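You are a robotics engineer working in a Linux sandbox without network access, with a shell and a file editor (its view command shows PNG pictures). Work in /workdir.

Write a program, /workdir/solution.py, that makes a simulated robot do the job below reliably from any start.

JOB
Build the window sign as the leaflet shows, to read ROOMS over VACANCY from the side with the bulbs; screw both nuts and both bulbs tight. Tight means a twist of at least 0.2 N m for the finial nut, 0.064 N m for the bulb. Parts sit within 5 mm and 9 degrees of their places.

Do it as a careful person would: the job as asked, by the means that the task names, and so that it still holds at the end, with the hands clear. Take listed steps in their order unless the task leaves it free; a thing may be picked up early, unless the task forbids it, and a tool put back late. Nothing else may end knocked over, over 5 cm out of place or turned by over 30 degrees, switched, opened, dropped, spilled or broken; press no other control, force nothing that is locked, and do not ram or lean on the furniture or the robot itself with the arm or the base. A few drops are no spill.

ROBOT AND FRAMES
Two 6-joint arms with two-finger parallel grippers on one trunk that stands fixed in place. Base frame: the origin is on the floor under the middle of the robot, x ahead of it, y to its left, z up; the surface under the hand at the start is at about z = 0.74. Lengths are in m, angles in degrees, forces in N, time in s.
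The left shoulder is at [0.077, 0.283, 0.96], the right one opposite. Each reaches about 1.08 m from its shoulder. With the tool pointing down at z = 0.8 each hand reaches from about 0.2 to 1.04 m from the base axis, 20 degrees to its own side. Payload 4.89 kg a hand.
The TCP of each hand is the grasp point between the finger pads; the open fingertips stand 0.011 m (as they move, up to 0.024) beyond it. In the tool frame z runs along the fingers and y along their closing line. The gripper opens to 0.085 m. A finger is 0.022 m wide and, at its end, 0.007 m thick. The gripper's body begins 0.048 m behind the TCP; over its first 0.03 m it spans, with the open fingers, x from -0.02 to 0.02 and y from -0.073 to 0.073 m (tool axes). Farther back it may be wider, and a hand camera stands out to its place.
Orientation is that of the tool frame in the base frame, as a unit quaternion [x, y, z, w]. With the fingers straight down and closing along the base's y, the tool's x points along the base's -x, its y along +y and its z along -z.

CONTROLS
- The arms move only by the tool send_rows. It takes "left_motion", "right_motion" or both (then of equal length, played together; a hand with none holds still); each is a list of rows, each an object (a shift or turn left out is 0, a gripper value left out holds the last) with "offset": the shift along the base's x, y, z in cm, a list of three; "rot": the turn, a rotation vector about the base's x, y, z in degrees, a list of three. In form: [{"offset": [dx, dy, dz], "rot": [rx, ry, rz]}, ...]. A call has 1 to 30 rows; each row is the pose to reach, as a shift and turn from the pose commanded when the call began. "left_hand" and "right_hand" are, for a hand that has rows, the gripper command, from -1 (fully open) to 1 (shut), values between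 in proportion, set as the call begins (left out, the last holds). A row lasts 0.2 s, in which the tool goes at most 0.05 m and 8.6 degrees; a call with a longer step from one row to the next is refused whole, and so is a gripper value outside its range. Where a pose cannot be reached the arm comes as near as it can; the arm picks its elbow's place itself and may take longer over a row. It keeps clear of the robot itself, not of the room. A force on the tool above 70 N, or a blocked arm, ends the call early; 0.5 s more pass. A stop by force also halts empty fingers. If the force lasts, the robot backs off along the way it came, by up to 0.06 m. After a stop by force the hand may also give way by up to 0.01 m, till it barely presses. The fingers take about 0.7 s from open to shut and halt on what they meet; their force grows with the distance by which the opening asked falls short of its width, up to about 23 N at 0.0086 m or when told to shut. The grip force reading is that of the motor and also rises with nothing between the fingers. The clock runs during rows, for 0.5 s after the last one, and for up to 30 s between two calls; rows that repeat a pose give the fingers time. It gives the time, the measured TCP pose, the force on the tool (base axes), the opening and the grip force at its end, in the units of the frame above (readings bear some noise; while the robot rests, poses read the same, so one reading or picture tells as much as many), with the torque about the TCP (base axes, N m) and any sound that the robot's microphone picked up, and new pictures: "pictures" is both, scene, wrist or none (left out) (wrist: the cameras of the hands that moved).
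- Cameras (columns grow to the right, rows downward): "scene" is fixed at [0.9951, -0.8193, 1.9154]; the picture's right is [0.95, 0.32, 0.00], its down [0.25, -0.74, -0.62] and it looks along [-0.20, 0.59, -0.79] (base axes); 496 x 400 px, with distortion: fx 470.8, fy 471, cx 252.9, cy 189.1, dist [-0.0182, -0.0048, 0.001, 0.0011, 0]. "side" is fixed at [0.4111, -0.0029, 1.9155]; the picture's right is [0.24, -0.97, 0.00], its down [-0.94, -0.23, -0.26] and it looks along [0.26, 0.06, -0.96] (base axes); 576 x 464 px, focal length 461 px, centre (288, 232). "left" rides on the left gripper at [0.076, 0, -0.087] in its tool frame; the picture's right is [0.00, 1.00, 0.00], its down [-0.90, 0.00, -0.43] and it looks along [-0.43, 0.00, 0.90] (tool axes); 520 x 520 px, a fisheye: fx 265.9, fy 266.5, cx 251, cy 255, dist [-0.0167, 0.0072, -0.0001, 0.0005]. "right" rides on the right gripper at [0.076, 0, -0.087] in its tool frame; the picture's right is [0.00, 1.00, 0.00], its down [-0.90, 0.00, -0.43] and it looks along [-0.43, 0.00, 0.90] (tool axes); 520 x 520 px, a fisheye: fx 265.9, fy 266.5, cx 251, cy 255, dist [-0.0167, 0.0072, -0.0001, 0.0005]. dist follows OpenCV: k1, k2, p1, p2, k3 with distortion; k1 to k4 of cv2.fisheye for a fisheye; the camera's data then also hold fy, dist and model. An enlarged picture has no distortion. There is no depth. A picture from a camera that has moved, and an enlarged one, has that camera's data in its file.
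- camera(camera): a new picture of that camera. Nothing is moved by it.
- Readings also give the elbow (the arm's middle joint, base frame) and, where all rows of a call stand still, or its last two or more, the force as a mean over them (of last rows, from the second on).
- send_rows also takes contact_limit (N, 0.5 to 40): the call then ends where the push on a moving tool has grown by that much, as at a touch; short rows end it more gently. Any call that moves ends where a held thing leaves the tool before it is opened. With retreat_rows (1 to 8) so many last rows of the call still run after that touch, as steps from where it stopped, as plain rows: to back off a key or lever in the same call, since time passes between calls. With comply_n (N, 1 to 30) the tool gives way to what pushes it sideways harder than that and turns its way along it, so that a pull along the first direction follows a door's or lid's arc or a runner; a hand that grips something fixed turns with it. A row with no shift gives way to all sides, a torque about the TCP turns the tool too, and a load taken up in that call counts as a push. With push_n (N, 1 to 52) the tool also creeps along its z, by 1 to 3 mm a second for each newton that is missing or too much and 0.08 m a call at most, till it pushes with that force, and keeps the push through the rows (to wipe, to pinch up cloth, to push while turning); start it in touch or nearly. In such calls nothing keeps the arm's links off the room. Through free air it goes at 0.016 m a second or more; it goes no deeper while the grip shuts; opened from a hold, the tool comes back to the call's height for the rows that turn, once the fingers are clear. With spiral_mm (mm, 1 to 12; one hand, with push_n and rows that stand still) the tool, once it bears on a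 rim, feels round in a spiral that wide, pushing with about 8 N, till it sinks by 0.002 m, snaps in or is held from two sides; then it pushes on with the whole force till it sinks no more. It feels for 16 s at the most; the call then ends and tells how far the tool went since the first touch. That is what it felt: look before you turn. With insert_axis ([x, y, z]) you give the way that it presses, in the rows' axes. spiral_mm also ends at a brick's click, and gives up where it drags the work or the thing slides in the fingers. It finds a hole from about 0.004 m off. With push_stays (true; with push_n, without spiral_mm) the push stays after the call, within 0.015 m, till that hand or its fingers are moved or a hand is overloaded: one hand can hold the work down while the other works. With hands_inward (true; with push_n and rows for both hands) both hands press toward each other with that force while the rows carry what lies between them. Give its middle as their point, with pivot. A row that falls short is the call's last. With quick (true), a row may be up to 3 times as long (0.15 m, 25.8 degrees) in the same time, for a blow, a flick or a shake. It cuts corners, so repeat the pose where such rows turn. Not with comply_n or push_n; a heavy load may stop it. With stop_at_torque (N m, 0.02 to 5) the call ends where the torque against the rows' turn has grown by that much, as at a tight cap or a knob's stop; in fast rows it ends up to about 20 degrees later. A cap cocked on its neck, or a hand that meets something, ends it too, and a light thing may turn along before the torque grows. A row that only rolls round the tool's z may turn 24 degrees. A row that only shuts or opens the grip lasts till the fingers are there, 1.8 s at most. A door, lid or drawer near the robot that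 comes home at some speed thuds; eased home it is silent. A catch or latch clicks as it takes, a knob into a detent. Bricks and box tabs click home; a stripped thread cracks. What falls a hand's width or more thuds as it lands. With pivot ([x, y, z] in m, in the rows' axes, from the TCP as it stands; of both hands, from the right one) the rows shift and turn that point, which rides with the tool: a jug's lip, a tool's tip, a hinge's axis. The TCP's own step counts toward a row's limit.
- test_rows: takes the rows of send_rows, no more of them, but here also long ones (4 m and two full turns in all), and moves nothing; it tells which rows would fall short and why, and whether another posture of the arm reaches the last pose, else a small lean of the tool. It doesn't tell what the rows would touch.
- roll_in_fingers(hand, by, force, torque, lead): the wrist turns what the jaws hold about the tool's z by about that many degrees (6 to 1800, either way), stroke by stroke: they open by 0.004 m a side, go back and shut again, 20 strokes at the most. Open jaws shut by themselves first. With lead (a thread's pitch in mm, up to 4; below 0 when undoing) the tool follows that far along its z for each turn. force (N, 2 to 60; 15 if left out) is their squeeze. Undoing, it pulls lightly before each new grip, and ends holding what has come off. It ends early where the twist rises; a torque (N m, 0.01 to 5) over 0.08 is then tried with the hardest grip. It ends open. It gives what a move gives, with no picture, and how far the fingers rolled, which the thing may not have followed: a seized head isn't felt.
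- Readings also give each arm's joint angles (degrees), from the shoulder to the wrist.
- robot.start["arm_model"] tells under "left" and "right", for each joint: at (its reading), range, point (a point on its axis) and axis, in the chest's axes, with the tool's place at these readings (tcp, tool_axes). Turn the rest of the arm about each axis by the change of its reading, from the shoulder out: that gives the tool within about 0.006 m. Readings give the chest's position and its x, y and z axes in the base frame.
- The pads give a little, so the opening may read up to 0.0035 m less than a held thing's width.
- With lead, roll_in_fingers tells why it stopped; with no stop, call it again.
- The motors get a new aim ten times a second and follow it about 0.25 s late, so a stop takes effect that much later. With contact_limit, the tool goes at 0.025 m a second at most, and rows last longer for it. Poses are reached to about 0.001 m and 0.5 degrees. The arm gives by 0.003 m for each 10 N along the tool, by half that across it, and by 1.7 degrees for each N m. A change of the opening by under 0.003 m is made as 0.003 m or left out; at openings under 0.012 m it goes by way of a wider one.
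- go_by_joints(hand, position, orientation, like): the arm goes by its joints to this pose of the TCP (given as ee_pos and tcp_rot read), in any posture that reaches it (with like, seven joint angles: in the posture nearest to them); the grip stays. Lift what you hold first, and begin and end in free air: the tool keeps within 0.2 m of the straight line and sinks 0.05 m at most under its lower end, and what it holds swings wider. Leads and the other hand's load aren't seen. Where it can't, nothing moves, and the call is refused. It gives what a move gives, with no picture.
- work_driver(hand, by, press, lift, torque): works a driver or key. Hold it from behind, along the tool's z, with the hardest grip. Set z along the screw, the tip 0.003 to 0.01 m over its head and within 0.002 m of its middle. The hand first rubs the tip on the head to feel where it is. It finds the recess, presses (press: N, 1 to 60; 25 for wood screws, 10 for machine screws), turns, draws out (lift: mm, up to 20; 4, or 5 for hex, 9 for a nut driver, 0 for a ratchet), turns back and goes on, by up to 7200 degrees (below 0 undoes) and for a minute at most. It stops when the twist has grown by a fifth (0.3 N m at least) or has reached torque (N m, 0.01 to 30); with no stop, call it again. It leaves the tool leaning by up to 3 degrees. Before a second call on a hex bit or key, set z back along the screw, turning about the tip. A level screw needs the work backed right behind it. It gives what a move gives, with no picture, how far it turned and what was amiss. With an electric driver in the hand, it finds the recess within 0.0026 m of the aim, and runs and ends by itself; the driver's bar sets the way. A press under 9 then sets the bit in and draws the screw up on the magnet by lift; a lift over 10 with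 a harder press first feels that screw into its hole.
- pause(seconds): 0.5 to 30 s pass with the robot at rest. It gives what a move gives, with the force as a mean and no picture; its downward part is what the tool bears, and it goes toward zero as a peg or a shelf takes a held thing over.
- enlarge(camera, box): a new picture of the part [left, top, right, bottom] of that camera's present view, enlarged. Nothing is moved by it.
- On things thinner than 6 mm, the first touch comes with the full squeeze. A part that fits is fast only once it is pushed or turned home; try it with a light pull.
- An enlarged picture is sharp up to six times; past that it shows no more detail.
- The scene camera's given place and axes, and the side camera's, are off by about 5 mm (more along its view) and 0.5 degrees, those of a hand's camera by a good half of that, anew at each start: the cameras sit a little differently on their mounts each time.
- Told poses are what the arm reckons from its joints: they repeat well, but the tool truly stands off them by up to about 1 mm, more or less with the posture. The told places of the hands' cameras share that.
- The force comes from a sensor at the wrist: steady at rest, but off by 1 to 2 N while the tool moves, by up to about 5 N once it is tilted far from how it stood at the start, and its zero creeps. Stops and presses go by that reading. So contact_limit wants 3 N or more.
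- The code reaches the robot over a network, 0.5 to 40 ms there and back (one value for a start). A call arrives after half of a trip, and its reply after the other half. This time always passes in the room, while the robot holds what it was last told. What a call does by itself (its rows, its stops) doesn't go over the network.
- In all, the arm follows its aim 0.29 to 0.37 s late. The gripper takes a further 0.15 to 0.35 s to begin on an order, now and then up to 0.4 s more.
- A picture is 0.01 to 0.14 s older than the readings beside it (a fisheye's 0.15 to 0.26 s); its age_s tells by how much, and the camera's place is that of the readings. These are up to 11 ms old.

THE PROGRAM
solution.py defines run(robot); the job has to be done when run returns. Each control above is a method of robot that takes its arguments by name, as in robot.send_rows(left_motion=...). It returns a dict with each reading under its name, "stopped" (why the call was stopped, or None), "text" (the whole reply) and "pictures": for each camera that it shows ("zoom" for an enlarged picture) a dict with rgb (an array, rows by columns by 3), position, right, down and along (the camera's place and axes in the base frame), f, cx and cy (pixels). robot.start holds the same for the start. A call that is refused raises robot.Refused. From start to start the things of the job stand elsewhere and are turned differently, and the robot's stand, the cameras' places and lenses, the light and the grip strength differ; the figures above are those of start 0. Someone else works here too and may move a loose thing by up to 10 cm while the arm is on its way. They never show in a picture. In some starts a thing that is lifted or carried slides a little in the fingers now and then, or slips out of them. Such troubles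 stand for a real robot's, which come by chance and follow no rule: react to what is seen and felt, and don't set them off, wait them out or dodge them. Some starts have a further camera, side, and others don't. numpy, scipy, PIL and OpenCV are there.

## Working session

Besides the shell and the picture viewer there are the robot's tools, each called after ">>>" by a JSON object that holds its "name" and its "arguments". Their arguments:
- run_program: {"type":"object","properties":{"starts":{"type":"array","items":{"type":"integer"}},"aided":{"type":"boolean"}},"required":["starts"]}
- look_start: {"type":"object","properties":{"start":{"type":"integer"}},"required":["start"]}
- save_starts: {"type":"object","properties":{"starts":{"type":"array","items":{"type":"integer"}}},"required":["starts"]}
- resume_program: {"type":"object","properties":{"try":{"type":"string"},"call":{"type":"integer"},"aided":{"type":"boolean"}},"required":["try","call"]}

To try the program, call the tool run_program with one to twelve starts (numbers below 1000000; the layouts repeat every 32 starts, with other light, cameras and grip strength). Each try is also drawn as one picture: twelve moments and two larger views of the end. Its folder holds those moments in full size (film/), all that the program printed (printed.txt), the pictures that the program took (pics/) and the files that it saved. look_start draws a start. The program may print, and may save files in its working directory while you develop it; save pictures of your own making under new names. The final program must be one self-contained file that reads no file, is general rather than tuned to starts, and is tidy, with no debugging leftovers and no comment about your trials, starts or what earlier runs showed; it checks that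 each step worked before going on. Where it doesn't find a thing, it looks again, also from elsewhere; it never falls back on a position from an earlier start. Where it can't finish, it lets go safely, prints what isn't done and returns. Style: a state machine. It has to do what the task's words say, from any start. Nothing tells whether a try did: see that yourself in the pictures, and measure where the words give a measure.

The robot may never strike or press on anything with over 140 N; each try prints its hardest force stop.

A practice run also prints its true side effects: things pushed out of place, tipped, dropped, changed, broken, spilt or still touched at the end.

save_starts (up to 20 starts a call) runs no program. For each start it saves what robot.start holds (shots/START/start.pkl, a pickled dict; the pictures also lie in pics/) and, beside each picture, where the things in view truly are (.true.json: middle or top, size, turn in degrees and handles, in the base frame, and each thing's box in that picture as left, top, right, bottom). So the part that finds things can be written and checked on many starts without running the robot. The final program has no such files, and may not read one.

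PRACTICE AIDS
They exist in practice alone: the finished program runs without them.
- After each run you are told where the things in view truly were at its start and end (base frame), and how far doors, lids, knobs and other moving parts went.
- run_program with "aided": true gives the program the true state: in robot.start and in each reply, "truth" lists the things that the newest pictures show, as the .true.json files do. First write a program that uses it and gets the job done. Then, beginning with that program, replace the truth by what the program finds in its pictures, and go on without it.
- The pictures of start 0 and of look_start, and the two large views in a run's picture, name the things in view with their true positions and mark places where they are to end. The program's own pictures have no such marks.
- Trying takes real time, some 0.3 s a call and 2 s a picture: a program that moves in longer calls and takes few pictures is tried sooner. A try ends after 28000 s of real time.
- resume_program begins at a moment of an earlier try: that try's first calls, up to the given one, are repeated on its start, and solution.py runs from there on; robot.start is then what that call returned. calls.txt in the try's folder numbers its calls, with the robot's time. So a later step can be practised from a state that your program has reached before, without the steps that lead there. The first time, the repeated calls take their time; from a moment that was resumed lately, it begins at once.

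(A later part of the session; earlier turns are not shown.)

```bash
cd /workdir && sed -n 1,330p src/h_job.py
```

```text
# ---------------------------------------------------------------- the job

WORD, SPARE_LETTER = 'VACANCY', 'O'
STOCK = {'foot': 1, 'leaflet': 1, 'board': 1, 'stand': 1, 'rail': 1, 'rack': 2, 'holder': 1,
         'tile': 8, 'pillar': 2, 'nut': 2, 'bulb': 2}
NEEDED = {'foot': 1, 'leaflet': 1, 'board': 1, 'rail': 1, 'tile': 7, 'pillar': 2, 'nut': 2, 'bulb': 2}
RAIL_BOTTOM = FOOT_TOP + PILLAR_HEIGHT

# Above its final place: where a part first meets its seat, and where it comes to rest before any screwing.
ENTRY = {'bulb': 13.0, 'tile': 9.3, 'pillar': 98.0, 'rail': 32.0, 'nut': 12.0, 'board': 9.0}
LOOSE = {'bulb': 8.0, 'nut': 7.3}

# For screwing: the pitch, the most and the least torque to ask (N m), the fingertips' height and the part's width.
Thread = collections.namedtuple('Thread', 'pitch torques tips width')
THREADS = {'bulb': Thread(2.5, (0.13, 0.1), 24.0, 25.0), 'nut': Thread(1.25, (0.32, 0.23), 3.0, 26.9)}

# Patches of one arm's half of the table and the directions from which they are surveyed.
SURVEY = [((640, 480), (-0.4, 0)), ((900, 480), (-0.5, 0)), ((900, 150), (-0.5, 0)), ((640, 150), (-0.3, 0)),
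          ((610, 150), (0.3, 0.3)), ((900, 150), (0, 0.3)), ((900, 480), (0, -0.3)), ((610, 480), (0.3, -0.3))]

MOST_STATES, MOST_SETBACKS, MOST_SURVEYS = 600, 25, 4

# Sideways offsets of the attempts at a seat, along the pads and across them.
ATTEMPTS = [(0, 0), (0, 0), (2, 0), (-2, 0), (0, 2), (0, -2)]


class GiveUp(Exception):
    """The job cannot be finished."""


# A step fails by a setback, or by a reckoning that is left with nothing to work on.
TROUBLES = (Setback, ValueError, LookupError)


class Seat:
    """A place on the foot for a part; the foot's x is the reader's right and its -y the side with the bulbs."""

    def __init__(self, kind, at, letter=None):
        self.kind, self.pose, self.letter = kind, frame(at), letter
        self.part, self.done, self.play = None, False, 3.0 if kind in THREADS else 4.5

    def __str__(self):
        side = ('left ', '', 'right ')[int(np.sign(self.pose[0, 3])) + 1]
        return f'tile {self.letter}' if self.letter else side + self.kind


def leaflet_steps():
    """The seats, step by step in the order of the leaflet."""
    ends = (-END, END)
    return [[Seat('bulb', (x, SOCKET_Y, FOOT_TOP + 1)) for x in ends],
            [Seat('tile', (POCKET_PITCH * (k - 3), POST_Y, FOOT_TOP), letter) for k, letter in enumerate(WORD)],
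            [Seat('pillar', (x, POST_Y, FOOT_TOP)) for x in ends],
            [Seat('rail', (0, POST_Y, RAIL_BOTTOM))],
            [Seat('nut', (x, POST_Y, RAIL_BOTTOM + RAIL_HEIGHT)) for x in ends],
            [Seat('board', (0, POST_Y, RAIL_BOTTOM + RAIL_HEIGHT - ENTRY['board']))]]


class Bench:
    """The two arms and what is known of the things before them."""

    def __init__(self, robot):
        readings = dict(robot.start)
        self.arms = [Arm(robot, name, readings) for name in ('left', 'right')]
        self.arms[0].other, self.arms[1].other = self.arms[::-1]
        self.arm, self.things, self.table = self.arms[0], [], None

    def all(self, kind):
        return [thing for thing in self.things if thing.kind == kind]

    @property
    def foot(self):
        return self.all('foot')[0]

    def missing(self, kind):
        """How many things of the kind are not accounted for."""
        return STOCK[kind] - len(self.all(kind))

    def short(self):
        """The kinds of which the job needs more than are accounted for."""
        return [kind for kind, count in NEEDED.items() if len(self.all(kind)) < count]

    def but(self, *left_out):
        """The things that stand or lie, apart from these."""
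        left_out += tuple(arm.load for arm in self.arms)
        return [thing for thing in self.things if thing not in left_out]

    def cover(self, thing):
        """The solids that may hide a thing."""
        return solids_of(self.but(thing)).near(thing.middle, thing.shape.radius + 250)

    def space(self):
        """The free room; until the tall leaflet has been found, the hands keep high."""
        return Space(self.but(), ABOVE_LOOSE_THINGS if self.all('leaflet') else TABLE + 270)

    def shift_foot(self, pose):
        """Note a new pose of the foot, and move all that sits on it along."""
        change = pose @ inverse(self.foot.pose)
        for thing in self.things:
            if thing.kind == 'foot' or thing.seat:
                thing.pose = change @ thing.pose

    # Moving

    def go(self, arm, goal, **options):
        """Move straight; anything that stops the arm is a setback."""
        stopped = arm.move(goal, **options)
        if stopped:
            raise Setback(stopped)

    def travel(self, arm, goal, width=None, within=5.0):
        """Go to the goal by a free way, with the fingers set to a width."""
        way = self.space().route(arm, goal)
        if way is None:
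            raise Setback('there is no free way for the hand')
        stopped = arm.follow(way + [goal] * 2, width)
        if stopped or length(arm.pose[:3, 3] - goal[:3, 3]) > within:
            raise Setback(stopped or 'the hand fell short')

    def park(self, arm):
        if length(arm.aim[:3, 3] - arm.rest[:3, 3]) > 20:
            self.travel(arm, arm.rest)

    def use(self, arm):
        """Work with this arm; the other one goes out of the way unless it holds a thing."""
        self.arm = arm
        if not arm.other.load:
            self.park(arm.other)

    # Looking

    def look(self, arm, points, margin=6.0):
        """A picture from where the hand is; its load, and the other hand if that has one, hide part of the view."""
        view = arm.look(points, margin)
        if arm.load:
            view.hand = Solids.join([view.hand, arm.load.shape.solids.grown(1.5).moved(view.tool @ arm.grasp)])
        if arm.other.load:
            view.hand = Solids.join([view.hand, hand_solids(round(arm.other.width)).grown(3).moved(arm.other.pose)])
        return view

    def watch(self, points, toward, distance, margin=6.0, arms=None):
        """A picture of the points from as near to a direction as an arm can come, or None."""
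        points, space = np.reshape(points, (-1, 3)), self.space()
        options = [(cost + 10 * (arm is not self.arm) + 30 * bool(arm.load), arm, pose) for arm in arms or self.arms
                   for cost, pose in space.viewpoints(arm, points, toward, distance)]
        for _, arm, pose in sorted(options, key=lambda option: option[0]):
            if space.route(arm, pose) is not None:
                self.use(arm)
                self.travel(arm, pose, within=np.inf)
                return self.look(arm, points, margin)
        return None

    def views(self, points, towards, distance, margin=6.0, arms=None):
        views = [self.watch(points, toward, distance, margin, arms) for toward in towards]
        return [view for view in views if view]

    def survey(self, turned):
        """Pictures of the whole table, from directions that are turned by so much from the usual ones."""
        return [view for arm in self.arms for (x, y), toward in SURVEY for view in self.views(
            (x, y * arm.side, TABLE), [turn(turned * Z) @ np.r_[toward, 1] * (1, arm.side, 1)], 450, 225, [arm])]

    def calibrate(self, arm, views):
        """Find the camera's place on the hand from pictures of the foot with the wrist turned all round, if it can."""
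        end = max(carry(self.foot.pose, [(-END, 0, 50), (END, 0, 50)]), key=lambda point: point[1] * arm.side)
        views, space = [view for view in views if view.lens is arm.lens], self.space()
        self.use(arm)
        for yaw in (0, 85, -85, 170):
            poses = (arm.watching(end, distance, yaw * arm.side, slant)
                     for slant in (22, 8, -8, -22) for distance in (320, 400))
            pose = next((pose for pose in poses if space.room(arm, pose, arm.body, space.floor) > 20
                         and space.route(arm, pose) is not None), None)
            if pose is not None:
                self.travel(arm, pose)
                views.append(arm.look(end, 90))
        fits = [fit_mount(self.foot.pose @ frame(rot=turn(yaw * Z)), arm.lens, views) for yaw in (0, 180)]
        agreement, self.foot.pose, arm.lens.mount = max(fits, key=lambda option: option[0])
        dbg('  fits', [one[0] for one in fits])
        dbg('  mount', arm.name, arm.lens.mount[:3, 3] - CAMERA[:3, 3], turn_of(arm.lens.mount @ inverse(CAMERA)), len(views), self.foot.pose[:3, 3], heading(self.foot.pose[:, 0]), match(self.foot.shape, self.foot.pose, views))
        return agreement > 0.55

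    def restock(self, views, low, high, kinds=STOCK):
        """Look between two corners for whatever is not accounted for: as it is laid out, then as it may have fallen."""
        for kind in filter(self.missing, kinds):
            corners, least = (low, high), {'foot': 0.1, 'leaflet': 0.3}.get(kind, 0.5)
            if kind == 'stand' and self.all('board'):
                corners = self.all('board')[0].middle[:2] + np.array([[-25], [25]])
            self.things += find(kind, self.missing(kind), views, self.but(), LAID_OUT[kind], *corners, least)
        for kind in filter(self.missing, (kind for kind in kinds if kind in FALLEN)):
            for guess in find(kind, self.missing(kind) + 2, views, self.but(), FALLEN[kind], low, high, 0.25):
                if self.missing(kind):
                    self.things += self.scrutinise(guess)[0]

    def scrutinise(self, guess):
        """The part, as a list of one or none, that close pictures show near a guess, however it lies; with these."""
        towards = [Z + 0.55 * turn(bearing * Z) @ X for bearing in (60, 300, 180)]
        views, middle = self.views(guess.hull, towards, 250 + guess.shape.radius, 60), guess.middle[:2]
        kind, known = guess.kind, self.but(guess)
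        return find(kind, 1, views, known, FALLEN[kind], middle - 45, middle + 45, hints=[guess.pose]), views

    def review(self, centre, thorough=False):
        """Look over a neighbourhood and find again what is no longer where it was; gives the pictures."""
        centre = np.r_[centre[:2], TABLE + 20]
        views = self.views(centre, [(-0.2, 0, 1)], 430, 200)
        near = [thing for thing in self.but() if not thing.seat and thing.solids.distance(centre[None])[0] < 200]
        if not thorough and not any(is_gone(thing, views, self.cover(thing)) for thing in near):
            return views
        views += self.views(centre, [(-0.4, 0.5, 1), (-0.4, -0.5, 1), (0.45, 0, 1)], 430, 200)
        gone = [thing for thing in near if is_gone(thing, views, self.cover(thing))]
        dbg('  gone', [(thing.kind, thing.middle.round()) for thing in gone])
        low, high = np.maximum(centre[:2] - 300, self.table[0]), np.minimum(centre[:2] + 300, self.table[1])
        if self.foot in gone:
            known = [thing for thing in self.but(*gone) if not thing.seat]
            middle = self.foot.middle[:2]
            for foot in find('foot', 1, views, known, LAID_OUT['foot'], middle - 130, middle + 130, 0.35):
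                self.shift_foot(foot.pose)
        self.things = [thing for thing in self.things if thing not in gone or thing.kind in ('foot', 'leaflet')]
        self.restock(views, low, high)
        return views

    def vantage(self, arm, tool, base):
        """The nearest pose, turned like the tool, whose camera sees an end of the foot or rail; with that end."""
        space, skin = self.space(), base.shape.skin[base.shape.skin_normals[:, 2] > 0.9]
        ends = [carry(base.pose, skin[side * skin[:, 0] > 165] + Z) for side in (-1, 1)]
        cover, hand = self.cover(base), Solids(np.delete(arm.body.rows, len(hand_solids(0).rows) - 1, 0)).grown(4)
        span, best = np.arange(-200, 201, 40), (-np.inf, None, None)
        for shift in sorted(grid(span, span, (40, 80, 130, 180)), key=length):
            pose, merit = shifted(tool, shift), -length(shift) / 600
            camera = pose @ CAMERA
            if merit + 0.7 < best[0]:
                break
            for end in ends:
                seen = angle(end - camera[:3, 3], camera[:3, 2]) < 35
                seen[seen] = ~Solids.join([cover, hand.moved(pose)]).hide(end[seen], camera[:3, 3])
                if merit + min(seen.mean(), 0.7) > best[0] and space.room(arm, pose, arm.body, space.floor - 15) > 15:
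                    best = merit + min(seen.mean(), 0.7), pose, end
        if best[1] is None:
            raise Setback(f'the hand cannot look at the {base.kind}')
        return best[1:]

    def relocate(self, thing, views, shifts, reaches=(1.5, 1, 0.7, 0.5)):
        """The pose of a level thing, fitted from starts that are shifted so; the nearer, the more it is believed."""
        shape, others, fits = thing.shape, self.cover(thing), []
        for shift in sorted(shifts, key=length):
            guess = shifted(thing.pose, shift)
            fits.append(fit(shape, guess, views, others, (2, 2, 0.5, 0.02, 0.02, 0.3), reaches))
            if fits[-1][1] > 0.8:
                break
        pose, agreement = max(fits, key=lambda one: one[1] - 0.015 * length(carry(one[0], shape.middle) - thing.middle))
        dbg('  sight', thing.kind, carry(pose, shape.middle) - thing.middle, turn_of(pose @ inverse(thing.pose))[2], agreement, pose[2, 3])
        dbg_view('sight', views[-1], shape, pose, others)  # dev
        if agreement < 0.45:
            raise Setback(f'the {thing.kind} is not where it was')
        return pose

    def sight(self, base, views):
        """Fit the foot afresh to close pictures, or the rail; that by way of a nut, as its end is like the foot's."""
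        around = level_shifts(7.5, 2.5)
        if base.kind == 'foot':
            self.shift_foot(self.relocate(base, views, around))
        else:
            nut = min(self.all('nut'), key=lambda nut: length(views[0].project(nut.middle) - views[0].size / 2))
            shift = (self.relocate(nut, views[:1], around) - nut.pose)[:3, 3]
            self.shift_foot(shifted(self.foot.pose, shift * (1, 1, 0)))
            base.pose = self.relocate(base, views, np.outer(np.arange(-2, 3), base.pose[:3, 1]), (1, 0.7, 0.5))

    def regard(self, arm, points=np.zeros((0, 3)), pivot=0.7):
        """A picture of the load and of the points; the load's place in the fingers is taken from it unless hidden."""
        load, shape = arm.load, arm.load.shape
        if not arm.holds:
            raise Setback(f'the {load.kind} has left the fingers')
        view = arm.look(np.vstack([carry(arm.pose @ arm.grasp, shape.hull), points]))
        load.pose, axes = view.tool @ arm.grasp, view.tool[:3, :3]
        others, reaches = self.cover(load), (2.2, 1.5, 1, 0.7, 0.5)
        if view.sees(load.hull, others).sum() < 0.15 * view.sees(load.hull).sum():
            dbg('  note hidden')
            return view
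        pose, agreement = fit(shape, load.pose, [view], others, (1, 0.7, 1, 0.3, pivot, 0.3), reaches, axes)
        first = agreement  # dev
        if agreement < min(0.8, arm.likeness - 0.08):
            span, turns = np.arange(-16, 16.1, 0.8), pivot * np.arange(-30, 31, 2.5)
            slid = scan(shape, load.pose, [view], others, grid(span, [0], span) @ axes.T, np.outer(turns, axes[:, 1]))
            other = fit(shape, slid, [view], others, (4, 0.7, 4, 0.5, 5 * pivot, 0.5), reaches[1:], axes)
            if other[1] > agreement + 0.08:
                pose, agreement = other
        shift, tilt = carry(pose, shape.middle) - load.middle, turn_of(pose @ inverse(load.pose))
        dbg('  regard', shift @ axes, tilt @ axes, first, agreement, arm.width)
        dbg_view('regard', view, shape, pose, others)  # dev
        if length(shift) > 2.5 or length(tilt) > 1.5 or agreement < min(0.6, arm.likeness - 0.08):
            self.doubt(arm)
        if agreement < 0.25:
            raise Setback(f'the {load.kind} cannot be made out in the fingers')
        arm.grasp, load.pose = inverse(view.tool) @ pose, pose
        arm.likeness = agreement if pivot < 0.5 else arm.likeness
        view.hand = Solids.join([view.hand, shape.solids.grown(1.5).moved(pose)])
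        return view

    @staticmethod
    def doubt(arm):
        """The hand's own camera sees a flat load edge-on, and cannot tell how far it has tilted."""
        arm.slid = arm.load.kind in FLAT and abs(arm.grasp[1, 1]) > 0.9

    def glance(self, arm):
        """Show a load that has slid to the other hand's camera, which takes its tilt from the side."""
        load, shape, space, yaw = arm.load, arm.load.shape, self.space(), yaw_and_lean(arm.aim)[0]
        poses = [frame((x, 70 * arm.side, TABLE + 280), turn((facing - yaw) * Z) @ arm.aim[:3, :3])
                 for x in (650, 740, 560) for facing in ((0, 180) if abs(yaw) < 90 else (180, 0))]
        pose = next((pose for pose in poses if space.room(arm, pose, arm.body, space.floor) > 15), None)
        if pose is not None:
            self.travel(arm, pose, within=np.inf)
        self.regard(arm)
        view = self.watch(load.hull, 0.4 * Z - arm.side * Y, 280 + shape.radius, 30, [arm.other])
        self.use(arm)
        if view:
            span, others, axes = np.arange(-18, 18.1, 1.2), self.cover(load), arm.pose[:3, :3]
            guess = scan(shape, load.pose, [view], others, grid(span, [0], span) @ axes.T,
                         np.outer(np.arange(-30, 31, 1.5), axes[:, 1]))
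            pose, agreement = fit(shape, guess, [view], others, (3, 1, 3, 0.1, 4, 0.1), (2, 1.2, 0.7, 0.5), axes)
            dbg('  glance', (carry(pose, shape.middle) - load.middle) @ axes, turn_of(pose @ inverse(load.pose)) @ axes, agreement, angle(view.eye - load.middle, -arm.side * Y), angle(pose[:3, 2], Z), tru(load))
            dbg_view('glance', view, shape, pose, others)  # dev
            if agreement > 0.55:
                sideways = (carry(pose, shape.middle) - load.middle) @ axes[:, 1] * axes[:, 1]
                arm.grasp, arm.likeness = inverse(arm.pose) @ shifted(pose, -sideways), 0.0
        self.regard(arm, pivot=0.1)
        arm.slid = False


class Job(Bench):
    """The state machine: each state is a method that gives the next state, or None at the end."""

    def __init__(self, robot):
        super().__init__(robot)
```

```bash
cd /workdir && sed -n 330,700p src/h_job.py
```

```text
        super().__init__(robot)
        self.steps = leaflet_steps()
        self.part, self.seat, self.move, self.goal, self.sightings, self.drags = None, None, None, None, [], []
        self.surveys, self.attempts, self.setbacks = 0, 0, 0
        self.calibrated, self.roomy, self.checked = False, False, False

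    def run(self, state):
        """Go from state to state; whatever goes wrong in one leads to recover."""
        for _ in range(MOST_STATES):
            try:
                dbg_state(self, state)
                state = state()
            except TROUBLES as trouble:
                print(f'{state.__name__}: {trouble}')
                if not isinstance(trouble, Setback): dbg(traceback.format_exc())
                self.setbacks += 1
                state = self.recover
            if state is None:
                return
            if self.setbacks > MOST_SETBACKS:
                break
        raise GiveUp('too many attempts failed')

    @property
    def seats(self):
        return [seat for step in self.steps for seat in step]

    def seat_pose(self, seat):
        """Where a part comes to rest in the seat, before any screwing."""
        if seat.kind == 'board':
            return self.all('rail')[0].pose @ frame((0, 0, RAIL_HEIGHT - ENTRY['board']))
        return shifted(self.foot.pose @ seat.pose, LOOSE.get(seat.kind, 0) * Z)

    def base(self, seat):
        """The thing that the seat is on."""
        return self.all('rail')[0] if seat.kind == 'board' else self.foot

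    def station(self, seat, foot):
        """Where the TCP is while it screws the seat's part down."""
        thread = THREADS[seat.kind]
        return carry(foot, seat.pose[:3, 3] + (thread.tips + tip_reach(thread.width)) * Z)

    def open_seats(self, part):
        """The empty seats that take this part."""
        return [seat for seat in self.seats if seat.kind == part.kind and not seat.part and seat.letter == part.letter]

    # Planning

    def ways(self, kind, start, goals, things):
        """The cheapest move of a thing from a pose into one of the seats, with that seat."""
        space, options = Space(things), []
        for arm in self.arms:
            taking = Holds(arm, kind, start, grips(kind), space)
            for seat in goals:
                leaving = Holds(arm, kind, self.seat_pose(seat), grips(kind), space, ENTRY[kind] + 30)
                options.append((best_move(taking, leaving), seat))
        return min((option for option in options if option[0]), key=lambda option: option[0].cost, default=(None, None))

    def way_aside(self, part, rests, seats=(), reserved=()):
        """A move of the part to a clear spot from which, if seats are given, it can go into one of them."""
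        things, options = self.but(part), grips(part.kind)
        space, clear = Space(things), Space(things + list(reserved))
        taking = [Holds(arm, part.kind, part.pose, options, space) for arm in self.arms]
        seating = [Holds(arm, part.kind, self.seat_pose(seat), options, space, ENTRY[part.kind] + 30)
                   for arm in self.arms for seat in seats]
        for rest in rests:
            found = []
            for pose in free_poses(rest, part.kind, clear, self.table, part.middle):
                there = {arm: Holds(arm, part.kind, pose, options, space) for arm in self.arms}
                first = cheapest(best_move(holds, there[holds.arm]) for holds in taking)
                second = first and cheapest(best_move(there[holds.arm], holds) for holds in seating)
                if second or first and not seats:
                    found.append(first._replace(cost=first.cost + (second.cost if second else 0)))
                if len(found) >= 8:
                    break
            if found:
                return cheapest(found)
        return None

    def way_across(self, part):
        """A way to pick up the part such that the other hand can take it over by a more upright grip."""
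        space, options, moves = Space(self.but(part)), grips(part.kind), []
        for arm in self.arms:
            holds = Holds(arm, part.kind, part.pose, options, space)
            for index, grip in enumerate(options):
                cost, start = holds.best(index)
                moves.append(Move(cost + grip.cost, arm, start, grip, None))
        moves = sorted((move for move in moves if move.cost < np.inf), key=lambda move: move.cost)
        return next((move for move in moves[:40] if exchange(move.arm, move.grip, part.kind, Space([]))), None)

    def ways_out(self, part, space):
        """Level paths on which a part can slide to where a hand can take it, the shortest and widest first."""
        def in_reach(shift):
            pose, options = shifted(part.pose, shift), grips(part.kind)
            taking = (Holds(arm, part.kind, pose, options, space) for arm in self.arms)
            return (on_table(part.kind, pose, self.table)
                    and any(holds.best(index)[0] < np.inf for holds in taking for index in range(len(options))))

        steps, body = sorted(grid((-5, 0, 5), (-5, 0, 5), [0]), key=length), part.shape.solids
        paths, seen, least = [(0.0, [(0, 0, 0)])], set(), min(space.gap(body, part.pose), 0) - 1
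        while paths and paths[0][0] < 900:
            cost, path = heapq.heappop(paths)
            end = np.array(path[-1])
            if length(end) > 35 and not (end % 15).any() and all(in_reach(end + 1.2 * step) for step in steps[:5]):
                yield np.array(path)
            for cell in {tuple(end + step) for step in steps} - seen:
                seen.add(cell)
                room = space.gap(body, shifted(part.pose, cell)) - least
                if room > 0:
                    heapq.heappush(paths, (cost + length(cell - end) * (1 + 12 / (room + 1)), path + [cell]))

    def put_aside(self, part, reserved):
        """Plan to take a loose part to a spot that is clear of these things too; tells whether there is a way."""
        move = self.way_aside(part, rests_of(part.kind), reserved=reserved)
        if move:
            self.part, self.seat, self.move = part, None, move
            self.sightings = self.close_look(part)
        return bool(move)

    def clear_away(self, bodies, keep=()):
        """Plan to take a loose part out of the room that these solids need; gives the next state or None."""
        body = Solids.join(bodies)
        reserved = [Thing('pillar', frame((x, y, TABLE))) for x, y, z in body.corners if z < ABOVE_LOOSE_THINGS + 20]
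        for part in self.movable(*keep):
            if body.distance(part.hull).min() < HAND_ROOM + 6 and self.put_aside(part, reserved):
                return self.pick
        return None

    def hindrance(self, part, things):
        """What it costs to lift a part from among the fixed things and these, and to put it back."""
        space = Space(self.but(*self.movable()) + things)
        taking = (Holds(arm, part.kind, part.pose, grips(part.kind), space) for arm in self.arms)
        move = cheapest(best_move(holds, holds) for holds in taking)
        return move.cost if move else np.inf

    def movable(self, *kept):
        """The loose parts of the sign; a tile that stands in a rack is left alone."""
        parts = [thing for thing in self.but(*kept) if thing.kind in ENTRY]
        return [part for part in parts if not part.seat and not self.is_racked(part)]

    def is_racked(self, thing):
        racks = solids_of([thing for thing in self.things if thing.kind in HOLDERS])
        return thing.kind == 'tile' and abs(thing.pose[2, 2]) > 0.95 and racks.distance(thing.hull).min() < -4

    def letters_left(self, tile):
        """The letters that a tile can bear, given those that were read on the others."""
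        others = [other for other in self.all('tile') if other is not tile]
        letters = set(collections.Counter(WORD) - collections.Counter(other.letter for other in others))
        if not letters or not any(other.letter == SPARE_LETTER and self.is_racked(other) for other in others):
            letters.add(SPARE_LETTER)
        return letters | {tile.letter} - {None}

    def close_look(self, part, views=()):
        """Fit a loose part to a close picture and read it; gives all the pictures of it."""
        views, flat = list(views), part.kind in FLAT
        for side in (-1, 1) if flat else (0,):
            toward = Z + (0.8 * side * part.pose[:3, 1] * (1, 1, 0) if flat else (-0.35, 0.2, 0))
            views += self.views(part.hull, [toward], 230 + part.shape.radius)
            if not self.refit(part, views, 0.72):
                found, views = self.scrutinise(part)
                if not found:
                    self.things.remove(part)
                    raise Setback(f'the {part.kind} is not where it was')
                part.pose = found[0].pose
            if part.kind == 'tile':
                letter = read_tile(part, views, self.cover(part), self.letters_left(part), 0.35 - 0.08 * part.moves)
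                part.letter = letter or part.letter
                if letter:
                    break
            else:
                part.pose = right_way_round(part, views, self.cover(part))
                if part.kind == 'board' and read_board(part, views, self.cover(part)):
                    break
        return views

    def refit(self, part, views, least):
        """Fit a part to all its pictures, and then to the newest alone; tells whether so many of its edges match."""
        others = self.cover(part)
        guess = levelled(part, others)
        level = part.kind != 'bulb' and np.abs(guess[2, :3]).max() > 0.9995 or guess[2, 2] > 0.999
        pose, _ = fit(part.shape, guess, views, others, (9, 9, 0.5, 0.02, 0.02, 9) if level else (9, 9, 2, 3, 3, 9))
        pose, agreement = fit(part.shape, pose, views[-1:], others, (2, 2, 0.2, 0.02, 0.02, 1), (2, 1.2, 0.7, 0.5))
        dbg_view('refit', views[-1], part.shape, pose, others)  # dev
        dbg('  refit', part.kind, part.middle, carry(pose, part.shape.middle) - part.middle, turn_of(pose @ inverse(part.pose)), agreement, tru(Thing(part.kind, pose)))
        if agreement > least:
            part.pose = pose
        return agreement > least

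    # States

    def take_stock(self):
        """Survey the table until everything that is needed has been found."""
        if self.surveys == MOST_SURVEYS:
            raise GiveUp('not found: ' + ', '.join(self.short() or ['a tile']))
        views = self.survey(70 * self.surveys)
        self.surveys += 1
        if self.table is None:
            for arm in self.arms:
                arm.lens.learn_cast([view for view in views if view.lens is arm.lens])
            self.table = table_top(views)
        self.restock(views, *self.table, ('foot', 'leaflet'))
        if not self.all('foot'):
            return self.take_stock
        self.calibrated = self.calibrated or all(self.calibrate(arm, views) for arm in self.arms[::-1])
        if not self.calibrated:
            self.things.remove(self.foot)
            return self.take_stock
        self.restock(views, *self.table)
        for tile in self.all('tile'):
            if not tile.seat and not tile.letter:
                read_tile(tile, views, self.cover(tile), LETTERS)
        return self.choose

    def choose(self):
        """Take up the first step of the leaflet that is not done."""
        if self.short():
            return self.take_stock
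        waiting = next(([seat for seat in step if not seat.done] for step in self.steps
                        if not all(seat.done for seat in step)), None)
        if not waiting:
            return self.check_sign
        if waiting[0].kind == 'rail' and not self.checked:
            return self.check_tiles
        if not self.within_reach(self.foot.pose, 16):
            return self.draw_foot
        if not self.roomy:
            return self.make_room
        self.seat = next((seat for seat in waiting if seat.part), None)
        if self.seat:
            return self.tighten
        parts = [part for part in self.all(waiting[0].kind)
                 if not part.seat and (not part.letter or self.open_seats(part))]
        if not parts:
            return self.take_stock
        self.part = min(parts, key=self.precedence)
        return self.examine

    def precedence(self, part):
        """Parts that gave no trouble come first, then those that lie on others, then the nearest."""
        trouble = part.setbacks + 2.5 * self.is_racked(part) - 0.5 * (0 < part.moves < 6)
        return trouble, part.hull[:, 2].min() < TABLE + 12, part.middle[0]

    def within_reach(self, foot, bend):
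        """Whether an upright hand comes to every thread of a foot at this pose, with the elbow still so bent."""
        stations = [self.station(seat, foot) for seat in self.seats if seat.kind in THREADS]
        tools = [frame(station + HOVER * Z, tool_rotation(0)) for station in stations]
        return all(any((arm.solve(tool) or [0])[0] > bend for arm in self.arms) for tool in tools)

    def draw_foot(self):
        """Slide the foot toward the robot by as little as brings its threads within reach."""
        foot, loose = self.foot, self.movable()
        riding = [thing for thing in self.things if thing.seat]
        fixed, others = Space(self.but(foot, *loose, *riding)), Space(self.but(foot, *riding))
        slab, options = Solids(foot.solids.rows[:1]), []
        for shift in grid(np.arange(-120, 1, 5), np.arange(-90, 91, 10), [0]):
            if self.within_reach(shifted(foot.pose, shift), 22):
                path = Solids.join([slab.moved(frame(share * shift)) for share in (0.3, 0.65, 1)])
                if path.distance(fixed.points).min() > 8:
                    blockers = sum(path.distance(part.hull).min() < HAND_ROOM + 6 for part in loose)
                    options.append((length(shift) + 40 * blockers, shift, path))
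        for _, shift, path in sorted(options, key=lambda option: option[0]):
            move = cheapest(best_move(*(Holds(arm, 'foot', pose, grips('foot'), others)
                                        for pose in (foot.pose, shifted(foot.pose, shift)))) for arm in self.arms)
            if move:
                dbg('  shift', shift, move.arm.name)
                self.part, self.seat, self.move = foot, None, move
                self.sightings = self.review(foot.middle)
                return self.clear_away([path]) or self.pick
        raise GiveUp('the foot cannot be brought within reach')

    def make_room(self):
        """Take those parts into the open that the growing sign would hem in before their turn."""
        sign = []
        for step in self.steps:
            sign += [Thing(seat.kind, self.foot.pose @ seat.pose) for seat in step]
            for part in self.movable():
                if (part.kind == step[0].kind in ('tile', 'pillar', 'nut') and not part.moves and part.setbacks < 3
                        and self.foot.solids.distance(part.hull).min() < 150
                        and self.hindrance(part, sign) > self.hindrance(part, []) + 35 and self.put_aside(part, sign)):
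                    return self.pick
        self.roomy = True
        return self.choose

    def examine(self):
        """Look at the chosen part and its neighbours."""
        views = self.review(self.part.middle)
        if self.part not in self.things:
            return self.choose
        self.sightings = self.close_look(self.part, views)
        return self.plan

    def plan(self):
        """Find a way into a seat: straight, by way of a clear spot, or after putting right what hinders both."""
        part = self.part
        seats, rests = self.open_seats(part), rests_of(part.kind)
        if part.letter and not seats:
            return self.choose
        if not seats and self.is_racked(part):
            raise Setback('the tile in the rack cannot be read')
        self.move, self.seat = self.ways(part.kind, part.pose, seats, self.but(part))
        self.move = self.move or self.way_aside(part, rests[:1], seats)
        if self.move:
            dbg('  plan', self.move.arm.name, str(self.seat), self.move.cost, 'pick', yaw_and_lean(self.move.start @ self.move.grip.tool), 'place', self.move.goal[:3, 3], yaw_and_lean(self.move.goal @ self.move.grip.tool), carry(self.move.grip.tool, tip_reach(self.move.grip.width) * Z))
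            return self.pick
        move, _ = self.ways(part.kind, part.pose, seats, self.but(part, *self.movable()))
        state = move and self.clear_away([open_hand(move.grip.width).moved(pose @ move.grip.tool)
                                          for pose in (move.start, move.goal)], [part])
        if state:
            return state
        if part.kind in LONG and tilt_of(part.pose) > 40:
            self.move, self.seat = self.way_across(part), seats[0]
        if not self.move:
            self.move, self.seat = self.way_aside(part, rests), None
        dbg('  note plan B', self.move and (self.move.arm.name, self.move.grip.width, self.move.goal is not None and tilt_of(self.move.goal)), tilt_of(part.pose))
        return self.pick if self.move else self.draw_out

    def draw_out(self):
        """Draw a part that the fingers cannot get round into the open, with their tips on its top."""
        part, space = self.part, Space(self.but(self.part))
        hull = part.hull
        top = hull[np.argmax(hull[:, 2] - 0.7 * length((hull - part.middle)[:, :2]))]
        straight = [np.linspace(0 * X, turn(bearing * Z) @ (45, 0, 0), 10) for bearing in range(0, 360, 15)]
        straight.sort(key=lambda path: 0.1 * path[-1] @ unit(top - (650, 0, TABLE)) - sum(
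            space.gap(part.shape.solids, shifted(part.pose, shift)) for shift in path[::3]))
        failed = [way for place, way in self.drags if length(place - part.middle) < 12]
        paths = [path for path in (*itertools.islice(self.ways_out(part, space), 12), *straight)
                 if all(angle(path[-1], way) > 40 for way in failed)]
        arms = sorted(self.arms, key=lambda arm: -arm.side * top[1])
        for path, lean, arm, yaw in itertools.product(paths, (0, 20, 40), arms, range(0, 360, 30)):
            rotation = tool_rotation(yaw, lean * unit(np.cross(top - arm.shoulder, Z)))
            tool = frame(top - tip_reach(0) * rotation[:, 2], rotation)
            stops = (HOVER * Z, path[-1] + HOVER * Z, *path[::-3])
            if all(space.room(arm, shifted(tool, stop), hand_solids(0), TABLE - 15) > 2 for stop in stops):
                break
        else:
            raise Setback(f'the {part.kind} cannot be reached')
        self.drags.append((part.middle, path[-1]))
        self.use(arm)
        self.travel(arm, shifted(tool, HOVER * Z), 0)
        self.go(arm, shifted(tool, 14 * Z))
        arm.move(shifted(tool, -6 * Z), step=2, contact_limit=4)
        arm.move(shifted(arm.aim, -1.5 * Z), rest=1)
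        dbg('  note drag', path[-1], len(path), arm.name, arm.pose[2, 3] - tool[2, 3], arm.reading('force'))
        arm.follow([shifted(arm.aim, shift) for shift in path], contact_limit=10)
        self.go(arm, shifted(arm.aim, HOVER * Z), step=10)
        self.things.remove(part)
        self.review(part.middle + 0.7 * path[-1], thorough=True)
        return self.choose

    def pick(self):
        """Look once more from just above the part, then close the fingers on it."""
        part, arm, grip = self.part, self.move.arm, self.move.grip
        part.pose = min(twins(part.kind, part.pose), key=lambda pose: length(turn_of(pose @ inverse(self.move.start))))
        self.use(arm)
        closing = (part.pose @ grip.tool)[:3, 1]
        above = HOVER * unit(Z - closing[2] * closing)
        self.travel(arm, shifted(part.pose @ grip.tool, above), grip.width + FINGER_ROOM)
        if not self.refit(part, self.sightings + [arm.look(part.hull)], 0.62 if part.setbacks < 1 else 0.35):
            raise Setback(f'the {part.kind} is not where it was')
        tool = part.pose @ grip.tool
        self.go(arm, shifted(tool, 0.6 * above))
        self.go(arm, tool, rest=1, contact_limit=8)
        self.close_on(arm, grip)
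        if part.kind == 'foot':
            return self.slide
        arm.take(part, grip.tool)
        self.attempts = 0
        if part.hull[:, 2].min() < TABLE + 10 and np.abs(part.pose[2, :3]).max() > 0.995:
            part.home = part.pose
        self.go(arm, shifted(tool, 20 * Z), step=7)
        self.go(arm, shifted(tool, HOVER * Z), rest=2)
```

```bash
cd /workdir && sed -n 700,1095p src/h_job.py
```

```text
        self.go(arm, shifted(tool, HOVER * Z), rest=2)
        self.regard(arm)
        self.goal = self.move.goal
        return self.deliver

    def close_on(self, arm, grip):
        """Shut the fingers, and check by their opening that they have the part."""
        arm.grip(0)
        dbg('  shut', arm.width, arm.reading('force'), arm.reading('grasp_force'))
        if not grip.width - 4 < arm.width < grip.width + 2.5:
            arm.grip(grip.width + FINGER_ROOM)
            raise Setback(f'the fingers missed the {self.part.kind}')

    def slide(self):
        """Draw the foot over the table by the ridge of its pockets."""
        arm, foot = self.move.arm, self.foot
        before, way = arm.pose, (self.move.goal[:3, 3] - foot.pose[:3, 3]) * (1, 1, 0)
        stopped = arm.move(shifted(arm.aim, way), step=5, rest=2, contact_limit=30)
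        arm.grip(self.move.grip.width + FINGER_ROOM)
        self.shift_foot(shifted(foot.pose, (arm.pose[:3, 3] - before[:3, 3]) * (1, 1, 0)))
        self.go(arm, shifted(arm.aim, HOVER * Z))
        views = self.views(foot.hull, [(-0.4, 0.4, 1), (-0.4, -0.4, 1)], 430)
        moved, quality = confirm('foot', foot.pose, views, self.but(foot))
        dbg('  slid', moved.pose[:3, 3] - foot.pose[:3, 3], heading(moved.pose[:, 0]), quality, stopped)
        if stopped or quality < 0.35:
            raise Setback(stopped or 'the foot did not follow the hand')
        self.shift_foot(moved.pose)
        return self.choose

    def deliver(self):
        """Choose where the part goes as it now lies in the fingers: to its seat, the other hand or a clear spot."""
        arm = next(arm for arm in self.arms if arm.load)
        self.use(arm)
        if arm.slid:
            self.glance(arm)
        part, space, held = arm.load, self.space(), [Grip(inverse(arm.grasp), arm.span, 0)]
        if self.seat:
            rise = ENTRY[part.kind] + 20
            cost, goal = Holds(arm, part.kind, self.seat_pose(self.seat), held, space, rise, SLACK / 2).best(0)
            if cost < np.inf:
                self.goal = inverse(self.base(self.seat).pose) @ goal
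                return self.approach
            if part.kind in LONG and exchange(arm, held[0], part.kind, Space([])):
                return self.hand_over
            self.seat = self.goal = None
        as_held = [resting(part.kind, turn_of(frame(rot=DOWN) @ arm.grasp), height) for height in (0, 6)]
        spots = (pose for rest in rests_of(part.kind) + as_held
                 for pose in free_poses(rest, part.kind, space, self.table, part.middle))
        for pose in itertools.chain([pose for pose in (self.goal, part.home) if pose is not None], spots):
            cost, goal = Holds(arm, part.kind, pose, held, space, HOVER, SLACK).best(0)
            if (cost < np.inf and not overlaps(Thing(part.kind, pose), self.but())
                    and space.route(arm, shifted(goal @ held[0].tool, HOVER * Z)) is not None):
                self.goal = goal
                return self.set_down
        raise GiveUp(f'there is nowhere to put the {part.kind}')

    def hand_over(self):
        """Pass the part to the other hand, which takes it by a more upright grip."""
        giver, taker, part = self.arm, self.arm.other, self.arm.load
        pose, grip = exchange(giver, Grip(inverse(giver.grasp), giver.span, 0), part.kind, Space([]))
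        self.travel(giver, pose @ inverse(giver.grasp))
        self.regard(giver)
        tool = part.pose @ grip.tool
        self.travel(taker, tool @ frame(-STAND_OFF * Z), grip.width + FINGER_ROOM)
        try:
            self.go(taker, tool @ frame(-30 * Z))
            self.go(taker, tool, rest=1, contact_limit=6)
            self.close_on(taker, grip)
        except Setback:
            taker.move(tool @ frame(-STAND_OFF * Z), step=15)
            raise
        giver.load, self.arm = None, taker
        taker.take(part, grip.tool)
        giver.grip(giver.span + FINGER_ROOM)
        self.go(giver, giver.aim @ frame(-STAND_OFF * Z), step=15)
        self.regard(taker)
        self.doubt(taker)
        return self.deliver

    def release(self, arm):
        """Let go of the load and lift the hand clear of it."""
        part = arm.load
        part.pose, arm.load = arm.pose @ arm.grasp, None
        arm.grip(arm.span + FINGER_ROOM - 2)
        self.go(arm, shifted(arm.aim, 20 * Z), step=10)
        self.go(arm, shifted(arm.aim, (HOVER - 20) * Z), rest=2)

    def set_down(self):
        """Put the part on its clear spot, and look how it has come to rest."""
        arm, part = self.arm, self.part
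        self.travel(arm, shifted(self.goal @ inverse(arm.grasp), HOVER * Z))
        self.regard(arm)
        if arm.slid:
            return self.deliver
        tool = self.goal @ inverse(arm.grasp)
        self.go(arm, shifted(tool, 12 * Z))
        arm.move(shifted(tool, -1 * Z), step=2, contact_limit=3)
        self.release(arm)
        part.pose, part.moves = self.goal, part.moves + 1
        self.review(part.middle)
        return self.choose

    def over_seat(self, height):
        """The tool pose that holds the part so high over where it first meets its seat."""
        lift = height + ENTRY[self.seat.kind] - LOOSE.get(self.seat.kind, 0)
        return shifted(self.base(self.seat).pose @ self.goal @ inverse(self.arm.grasp), lift * Z)

    def approach(self):
        """Find the seat afresh with the hand turned as it will be there, and the part's place in the fingers."""
        arm, base = self.arm, self.base(self.seat)
        pose, end = self.vantage(arm, self.over_seat(0), base)
        dbg('  vantage', pose[:3, 3] - self.over_seat(0)[:3, 3])
        self.travel(arm, pose, within=np.inf)
        self.regard(arm)
        if arm.slid:
            return self.deliver
        self.sightings = [self.look(arm, end, 45)]
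        self.sight(base, self.sightings)
        self.travel(arm, self.over_seat(20))
        return self.insert

    def insert(self):
        """Line the part up with its seat by sight, and lower it in gently."""
        arm, part, base = self.arm, self.part, self.base(self.seat)
        self.regard(arm)
        self.square(arm, self.over_seat(8), np.degrees(0.65 / part.shape.radius))
        view = self.regard(arm, part.pose[:3, 3] + grid((-35, 35), (-35, 35), (-15,)))
        if arm.slid:
            return self.deliver
        self.sight(base, self.sightings + [view])
        along = unit(np.cross(arm.aim[:3, 1], Z))
        axes, entry = np.array([along, np.cross(Z, along)]), ENTRY[part.kind] - LOOSE.get(part.kind, 0)
        way = (base.pose @ self.goal)[:3, 3] - part.pose[:3, 3] + ATTEMPTS[self.attempts] @ axes
        way[:2] += INJECT if 'INJECT' in globals() else 0  # dev
        dbg('  peck', self.attempts, way, turn_of(part.pose @ inverse(base.pose @ self.goal)))
        self.lower(arm, shifted(arm.aim, way + 0.3 * Z), entry)
        self.regard(arm)
        underside = part.shape.hull[part.shape.hull[:, 2] < 2]
        height = (carry(part.pose, underside) - carry(base.pose @ self.goal, underside))[:, 2].max()
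        dbg('  height', height)
        if height < np.clip(0.45 * entry, 2.6, 6):
            self.release(arm)
            return self.inspect
        self.go(arm, shifted(arm.aim, (entry + 20 - min(height, entry) / 2) * Z), step=5)
        self.attempts += 1
        self.doubt(arm)
        if self.attempts == len(ATTEMPTS):
            self.seat = self.goal = None
            raise Setback(f'the {part.kind} does not go into its seat')
        return self.deliver

    def square(self, arm, tool, within):
        """Come to a pose, anew until the hand's yaw is within so much of it."""
        aim = tool
        for _ in range(7):
            self.go(arm, aim, rest=3)
            error = turn_of(arm.pose @ inverse(tool))[2]
            dbg('  square', error)
            if abs(error) < within:
                break
            aim = nudged(aim, np.r_[0, 0, 0, -0.4 * error * Z], aim[:3, 3])
            self.go(arm, nudged(aim, np.r_[4 * Z, 1.5 * Z], aim[:3, 3]))

    def lower(self, arm, bottom, entry):
        """Lower the load as far as it will go, feeling round for the way on wherever it catches."""
        self.go(arm, shifted(bottom, (entry + 2.5) * Z), rest=1)
        for _ in range(6):
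            below = shifted(arm.aim, (bottom - arm.aim)[2, 3] * Z)
            arm.move(below, step=2 if entry < 40 else 4, rest=2, contact_limit=6)
            dbg('  lowered', arm.pose[2, 3] - bottom[2, 3], (arm.pose[:3, 3] - bottom[:3, 3])[:2], turn_of(arm.pose @ inverse(bottom)), arm.reading('force'), arm.reading('moment'))
            if arm.pose[2, 3] < bottom[2, 3] + 1.5 or not arm.holds or not self.feel(arm):
                return

    @staticmethod
    def feel(arm):
        """Go round in small circles with a light push; tells whether the load sank."""
        start, height = arm.aim, arm.pose[2, 3]
        for radius, first in itertools.product((1.3, 2.3), (0, 180)):
            arm.follow([shifted(start, turn(bearing * Z) @ (radius, 0, -1.7)) for bearing in first + 45 * np.arange(5)])
            if arm.pose[2, 3] < height - 1.1:
                arm.move(shifted(arm.aim, (arm.pose - arm.aim)[:3, 3] * (1, 1, 0)))
                return True
        arm.move(start)
        return False

    def gauge(self, seat, part, views):
        """The part's pose from pictures of its seat, or None, and its height over its final place if it sits true."""
        shape, others = part.shape, self.cover(part)
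        final = shifted(self.seat_pose(seat), -LOOSE.get(seat.kind, 0) * Z)
        guess = scan(shape, final, views, others, grid([0], [0], np.arange(-1, ENTRY[seat.kind] + 3, 0.7)), [0 * Z])
        leaning = [final @ frame(by / 10 * Y, turn(by * X)) for by in (-10, 10) if seat.kind == 'board']
        fits = [fit(shape, one, views, others, (1, 1, 3, 3, 3, 1), (2.5, 1.5, 1, 0.7, 0.5))
                for one in (guess, final, *leaning)]
        if max(agreement for _, agreement in fits) < 0.6:
            fits.append(tumble(shape, fits[0][0], views, others))
        pose, agreement = max(fits, key=lambda option: option[1])
        off = carry(inverse(final) @ pose, shape.hull) - shape.hull
        dbg('  gauge', str(seat), off.mean(0), turn_of(inverse(final) @ pose), agreement)
        dbg_view('gauge', views[-1], shape, pose, others)  # dev
        if agreement < 0.5:
            return None, np.inf
        true = length(off.mean(0)[:2]) < 4 and angle(pose[:3, 2], Z) < 6 and np.ptp(off[:, 2]) < 5
        return pose, off[:, 2].mean() if true else np.inf

    def examine_seat(self, seat, part):
        """Gauge a seat from where the hand is and from the front; in doubt, from further sides too."""
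        hull, front = carry(self.seat_pose(seat), part.shape.hull), self.foot.pose[:3, 1]
        views = [self.look(self.arm, hull, 25)]
        for bearing in (20, -50, 80):
            toward = Z + 0.8 * turn(bearing * Z) @ front * np.sign(-front[0])
            views += self.views(hull, [toward], 230 + part.shape.radius, 30, [self.arm] if bearing == 20 else None)
            pose, height = self.gauge(seat, part, views)
            if height <= LOOSE.get(seat.kind, 0) + seat.play and len(views) > 1:
                break
        return pose, height

    def lose(self, part, pose):
        """Note that a part is not in its seat, but at a pose or, with None, nobody knows where."""
        if part.seat:
            part.seat.part, part.seat.done, part.seat = None, False, None
        if pose is None:
            self.things.remove(part)
        else:
            part.pose = pose

    def inspect(self):
        """See that the part that was let go sits in its seat."""
        part, seat = self.part, self.seat
        pose, height = self.examine_seat(seat, part)
        if height > LOOSE.get(seat.kind, 0) + seat.play:
            self.lose(part, pose)
            raise Setback(f'the {seat} does not sit')
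        part.pose = shifted(self.seat_pose(seat), (height - LOOSE[seat.kind]) * Z if seat.kind in THREADS else 0)
        part.seat, seat.part, seat.done, self.surveys = seat, part, seat.kind not in THREADS, 0
        return self.choose

    def tighten(self):
        """Screw the part in the seat down until it is tight."""
        seat, part, thread = self.seat, self.seat.part, THREADS[self.seat.kind]
        self.part = part
        station = self.station(seat, self.foot.pose)
        for things in (self.but(part), self.but(part, *self.movable())):
            yaws, arm = max(((turning_room(arm, station, thread.width, Space(things)), arm) for arm in self.arms),
                            key=lambda option: (len(option[0]), station[1] * option[1].side))
            if len(yaws) >= 8:
                break
        sweep = [open_hand(thread.width).moved(frame(station, tool_rotation(yaw))) for yaw in yaws]
        if len(yaws) < 6 or Space(self.but(part)).gap(Solids.join(sweep), frame()) < 3:
            state = self.clear_away(sweep)
            if not state:
                raise Setback(f'there is no room to turn the {seat}')
            return state
        self.use(arm)
        self.travel(arm, frame(station + HOVER * Z, tool_rotation(yaws[0])), thread.width + FINGER_ROOM)
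        middle = part.middle
        if not self.refit(part, [arm.look(part.hull, 12)], 0.35):
            raise Setback(f'the {seat} is not where it was')
        part.pose, shift = shifted(part.pose, middle - part.middle), (part.middle - middle) * (1, 1, 0)
        self.shift_foot(shifted(self.foot.pose, shift))
        start = frame(self.station(seat, self.foot.pose), tool_rotation(yaws[0]))
        self.go(arm, start, rest=1, contact_limit=8)
        dbg('  screw', arm.name, yaws[0], yaws[-1])
        left = middle[2] - carry(self.foot.pose @ seat.pose, part.shape.middle)[2]
        tight = self.screw(arm, thread, yaws[0] - yaws[-1] - 30, 360 * max(left, 0) / thread.pitch)
        self.go(arm, shifted(start, HOVER * Z), step=15, rest=2)
        pose, height = self.examine_seat(seat, part)
        if height > seat.play or not tight:
            if height > LOOSE[seat.kind] - 1.5 and part.setbacks >= 1:
                self.lose(part, pose)
            raise Setback(f'the {seat} is not tight yet')
        part.pose, seat.done = self.foot.pose @ seat.pose, True
        return self.choose

    def screw(self, arm, thread, stroke, due):
        """Roll the part between the fingers; tells whether the twist rose to the torque asked.

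        Past the angle at which the part is due to be down, less and less is asked, since a weak grip slips first.
        """
        start, rolled = arm.aim, 0.0
        while rolled < due + 1100:
            torque = float(np.interp(rolled, (due, due + 550), thread.torques))
            reply = arm.call('roll_in_fingers', hand=arm.name, by=stroke, force=15, torque=torque, lead=thread.pitch)
            arm.aim, rolled = arm.pose, rolled + max(reply['fingers rolled'], 20)
            if reply['stopped']: dbg('  rolled', rolled, due, torque, reply['fingers rolled'], reply['stopped'], arm.width, arm.pose[:3, 3] - start[:3, 3], yaw_and_lean(arm.pose))
            self.go(arm, start, width=thread.width + FINGER_ROOM)
            if reply['stopped']:
                return 'torque asked' in reply['stopped']
        return False

    def back_off(self, arm):
        """Take a hand that is low or hemmed in up and, at the end of its reach, toward its shoulder."""
        arm.aim = arm.pose
        if not arm.load and arm.width < 20:
            arm.grip(30)
        low = carry(arm.aim, arm.body.corners)[:, 2].min() < TABLE + POST_TOP + 20
        if low or self.space().route(arm, arm.rest) is None:
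            inward = unit((arm.shoulder - arm.aim[:3, 3]) * (1, 1, 0))
            goals = [shifted(arm.aim, HOVER * Z + by * inward) for by in (0, 15, 30, -30, 60)]
            arm.move(next(filter(arm.solve, goals), goals[0]), step=5, contact_limit=12)

    def recover(self):
        """Get the hand clear, and look afresh at the place where it went wrong."""
        arm, part, seat = self.arm.other if self.arm.other.load else self.arm, self.part, self.seat
        place, dropped, self.checked = arm.pose[:3, 3], arm.load and not arm.holds, False
        if part:
            part.setbacks += 1
        if dropped:
            arm.load = None
            self.things.remove(part)
        elif part and not arm.load:
            place = part.middle
        for each in (arm, arm.other):
            self.back_off(each)
        if not self.calibrated:
            return self.take_stock
        if dropped and seat and length((place - self.seat_pose(seat)[:3, 3])[:2]) < 40:
            part.pose = self.seat_pose(seat)
            self.things.append(part)
            return self.inspect
        self.review(place, thorough=True)
        if arm.load:
            if part.setbacks >= 3:
                self.seat = self.goal = part.home = None
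            return self.deliver
        return self.inspect if seat and seat.part is part is not None and not seat.done else self.choose

    def faults(self, seats):
        """Look over the sign from both sides; gives the seats whose parts do not sit, with the poses of these."""
        front = self.foot.pose[:3, 1] * 0.7
        for end in (-1, 1):
            views = self.views(carry(self.foot.pose, (end * 100, 0, 80)), [Z - front, Z + front], 380, 125)
            for seat in (seat for seat in seats if (seat.pose[0, 3] > 0) == (end > 0)):
                pose, height = self.gauge(seat, seat.part, views)
                if height > seat.play:
                    pose, height = self.examine_seat(seat, seat.part)
                if height > seat.play:
                    yield seat, pose

    def reopen(self, seat, pose):
        """Take a seat up again whose part is found at another pose, or not at all."""
        self.part, self.seat = seat.part, seat
        self.lose(self.part, pose)
        raise Setback(f'the {seat} does not sit any more')

    def check_tiles(self):
        """See that all tiles are still in their pockets before the rail shuts them in."""
        for seat, pose in self.faults([seat for seat in self.seats if seat.kind == 'tile']):
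            self.reopen(seat, pose)
        self.checked = True
        return self.choose

    def check_sign(self):
        """Look over the finished sign, of which only the board can still be put right, and take the hands away."""
        for seat, pose in self.faults(self.seats):
            if seat.kind == 'board':
                self.reopen(seat, pose)
            seat.done = False
        for arm in self.arms:
            self.park(arm)
        return None

    def put_down(self, arm):
        """Let go of the load on a clear spot or, failing that, on whatever lies under it."""
        self.seat = self.goal = None
        arm.slid, arm.likeness, self.part = False, 0.0, arm.load
        try:
            set_down = self.deliver()
            set_down()
        except (GiveUp, *TROUBLES) as trouble:
            print(f'put_down: {trouble}')
        if arm.load:
            lowest = carry(arm.aim, arm.body.corners)[:, 2].min()
            arm.move(shifted(arm.aim, (TABLE - lowest) * Z), step=4, contact_limit=4)
            self.release(arm)

    def stop(self):
        """Put down what is held, and take the hands away."""
        for arm in sorted(self.arms, key=lambda arm: not arm.load):
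            try:
                if arm.load:
                    self.put_down(arm)
                self.back_off(arm)
                self.park(arm)
            except TROUBLES as trouble:
                print(f'The {arm.name} hand stays where it is: {trouble}')


def run(robot):
    job = Job(robot)
    try:
        job.run(job.take_stock)
    except GiveUp as reason:
        print(f'Stopping: {reason}')
        job.stop()
    undone = [str(seat) for seat in job.seats if not seat.done]
    print('Not done: ' + ', '.join(undone) if undone else 'The sign is built.')
```

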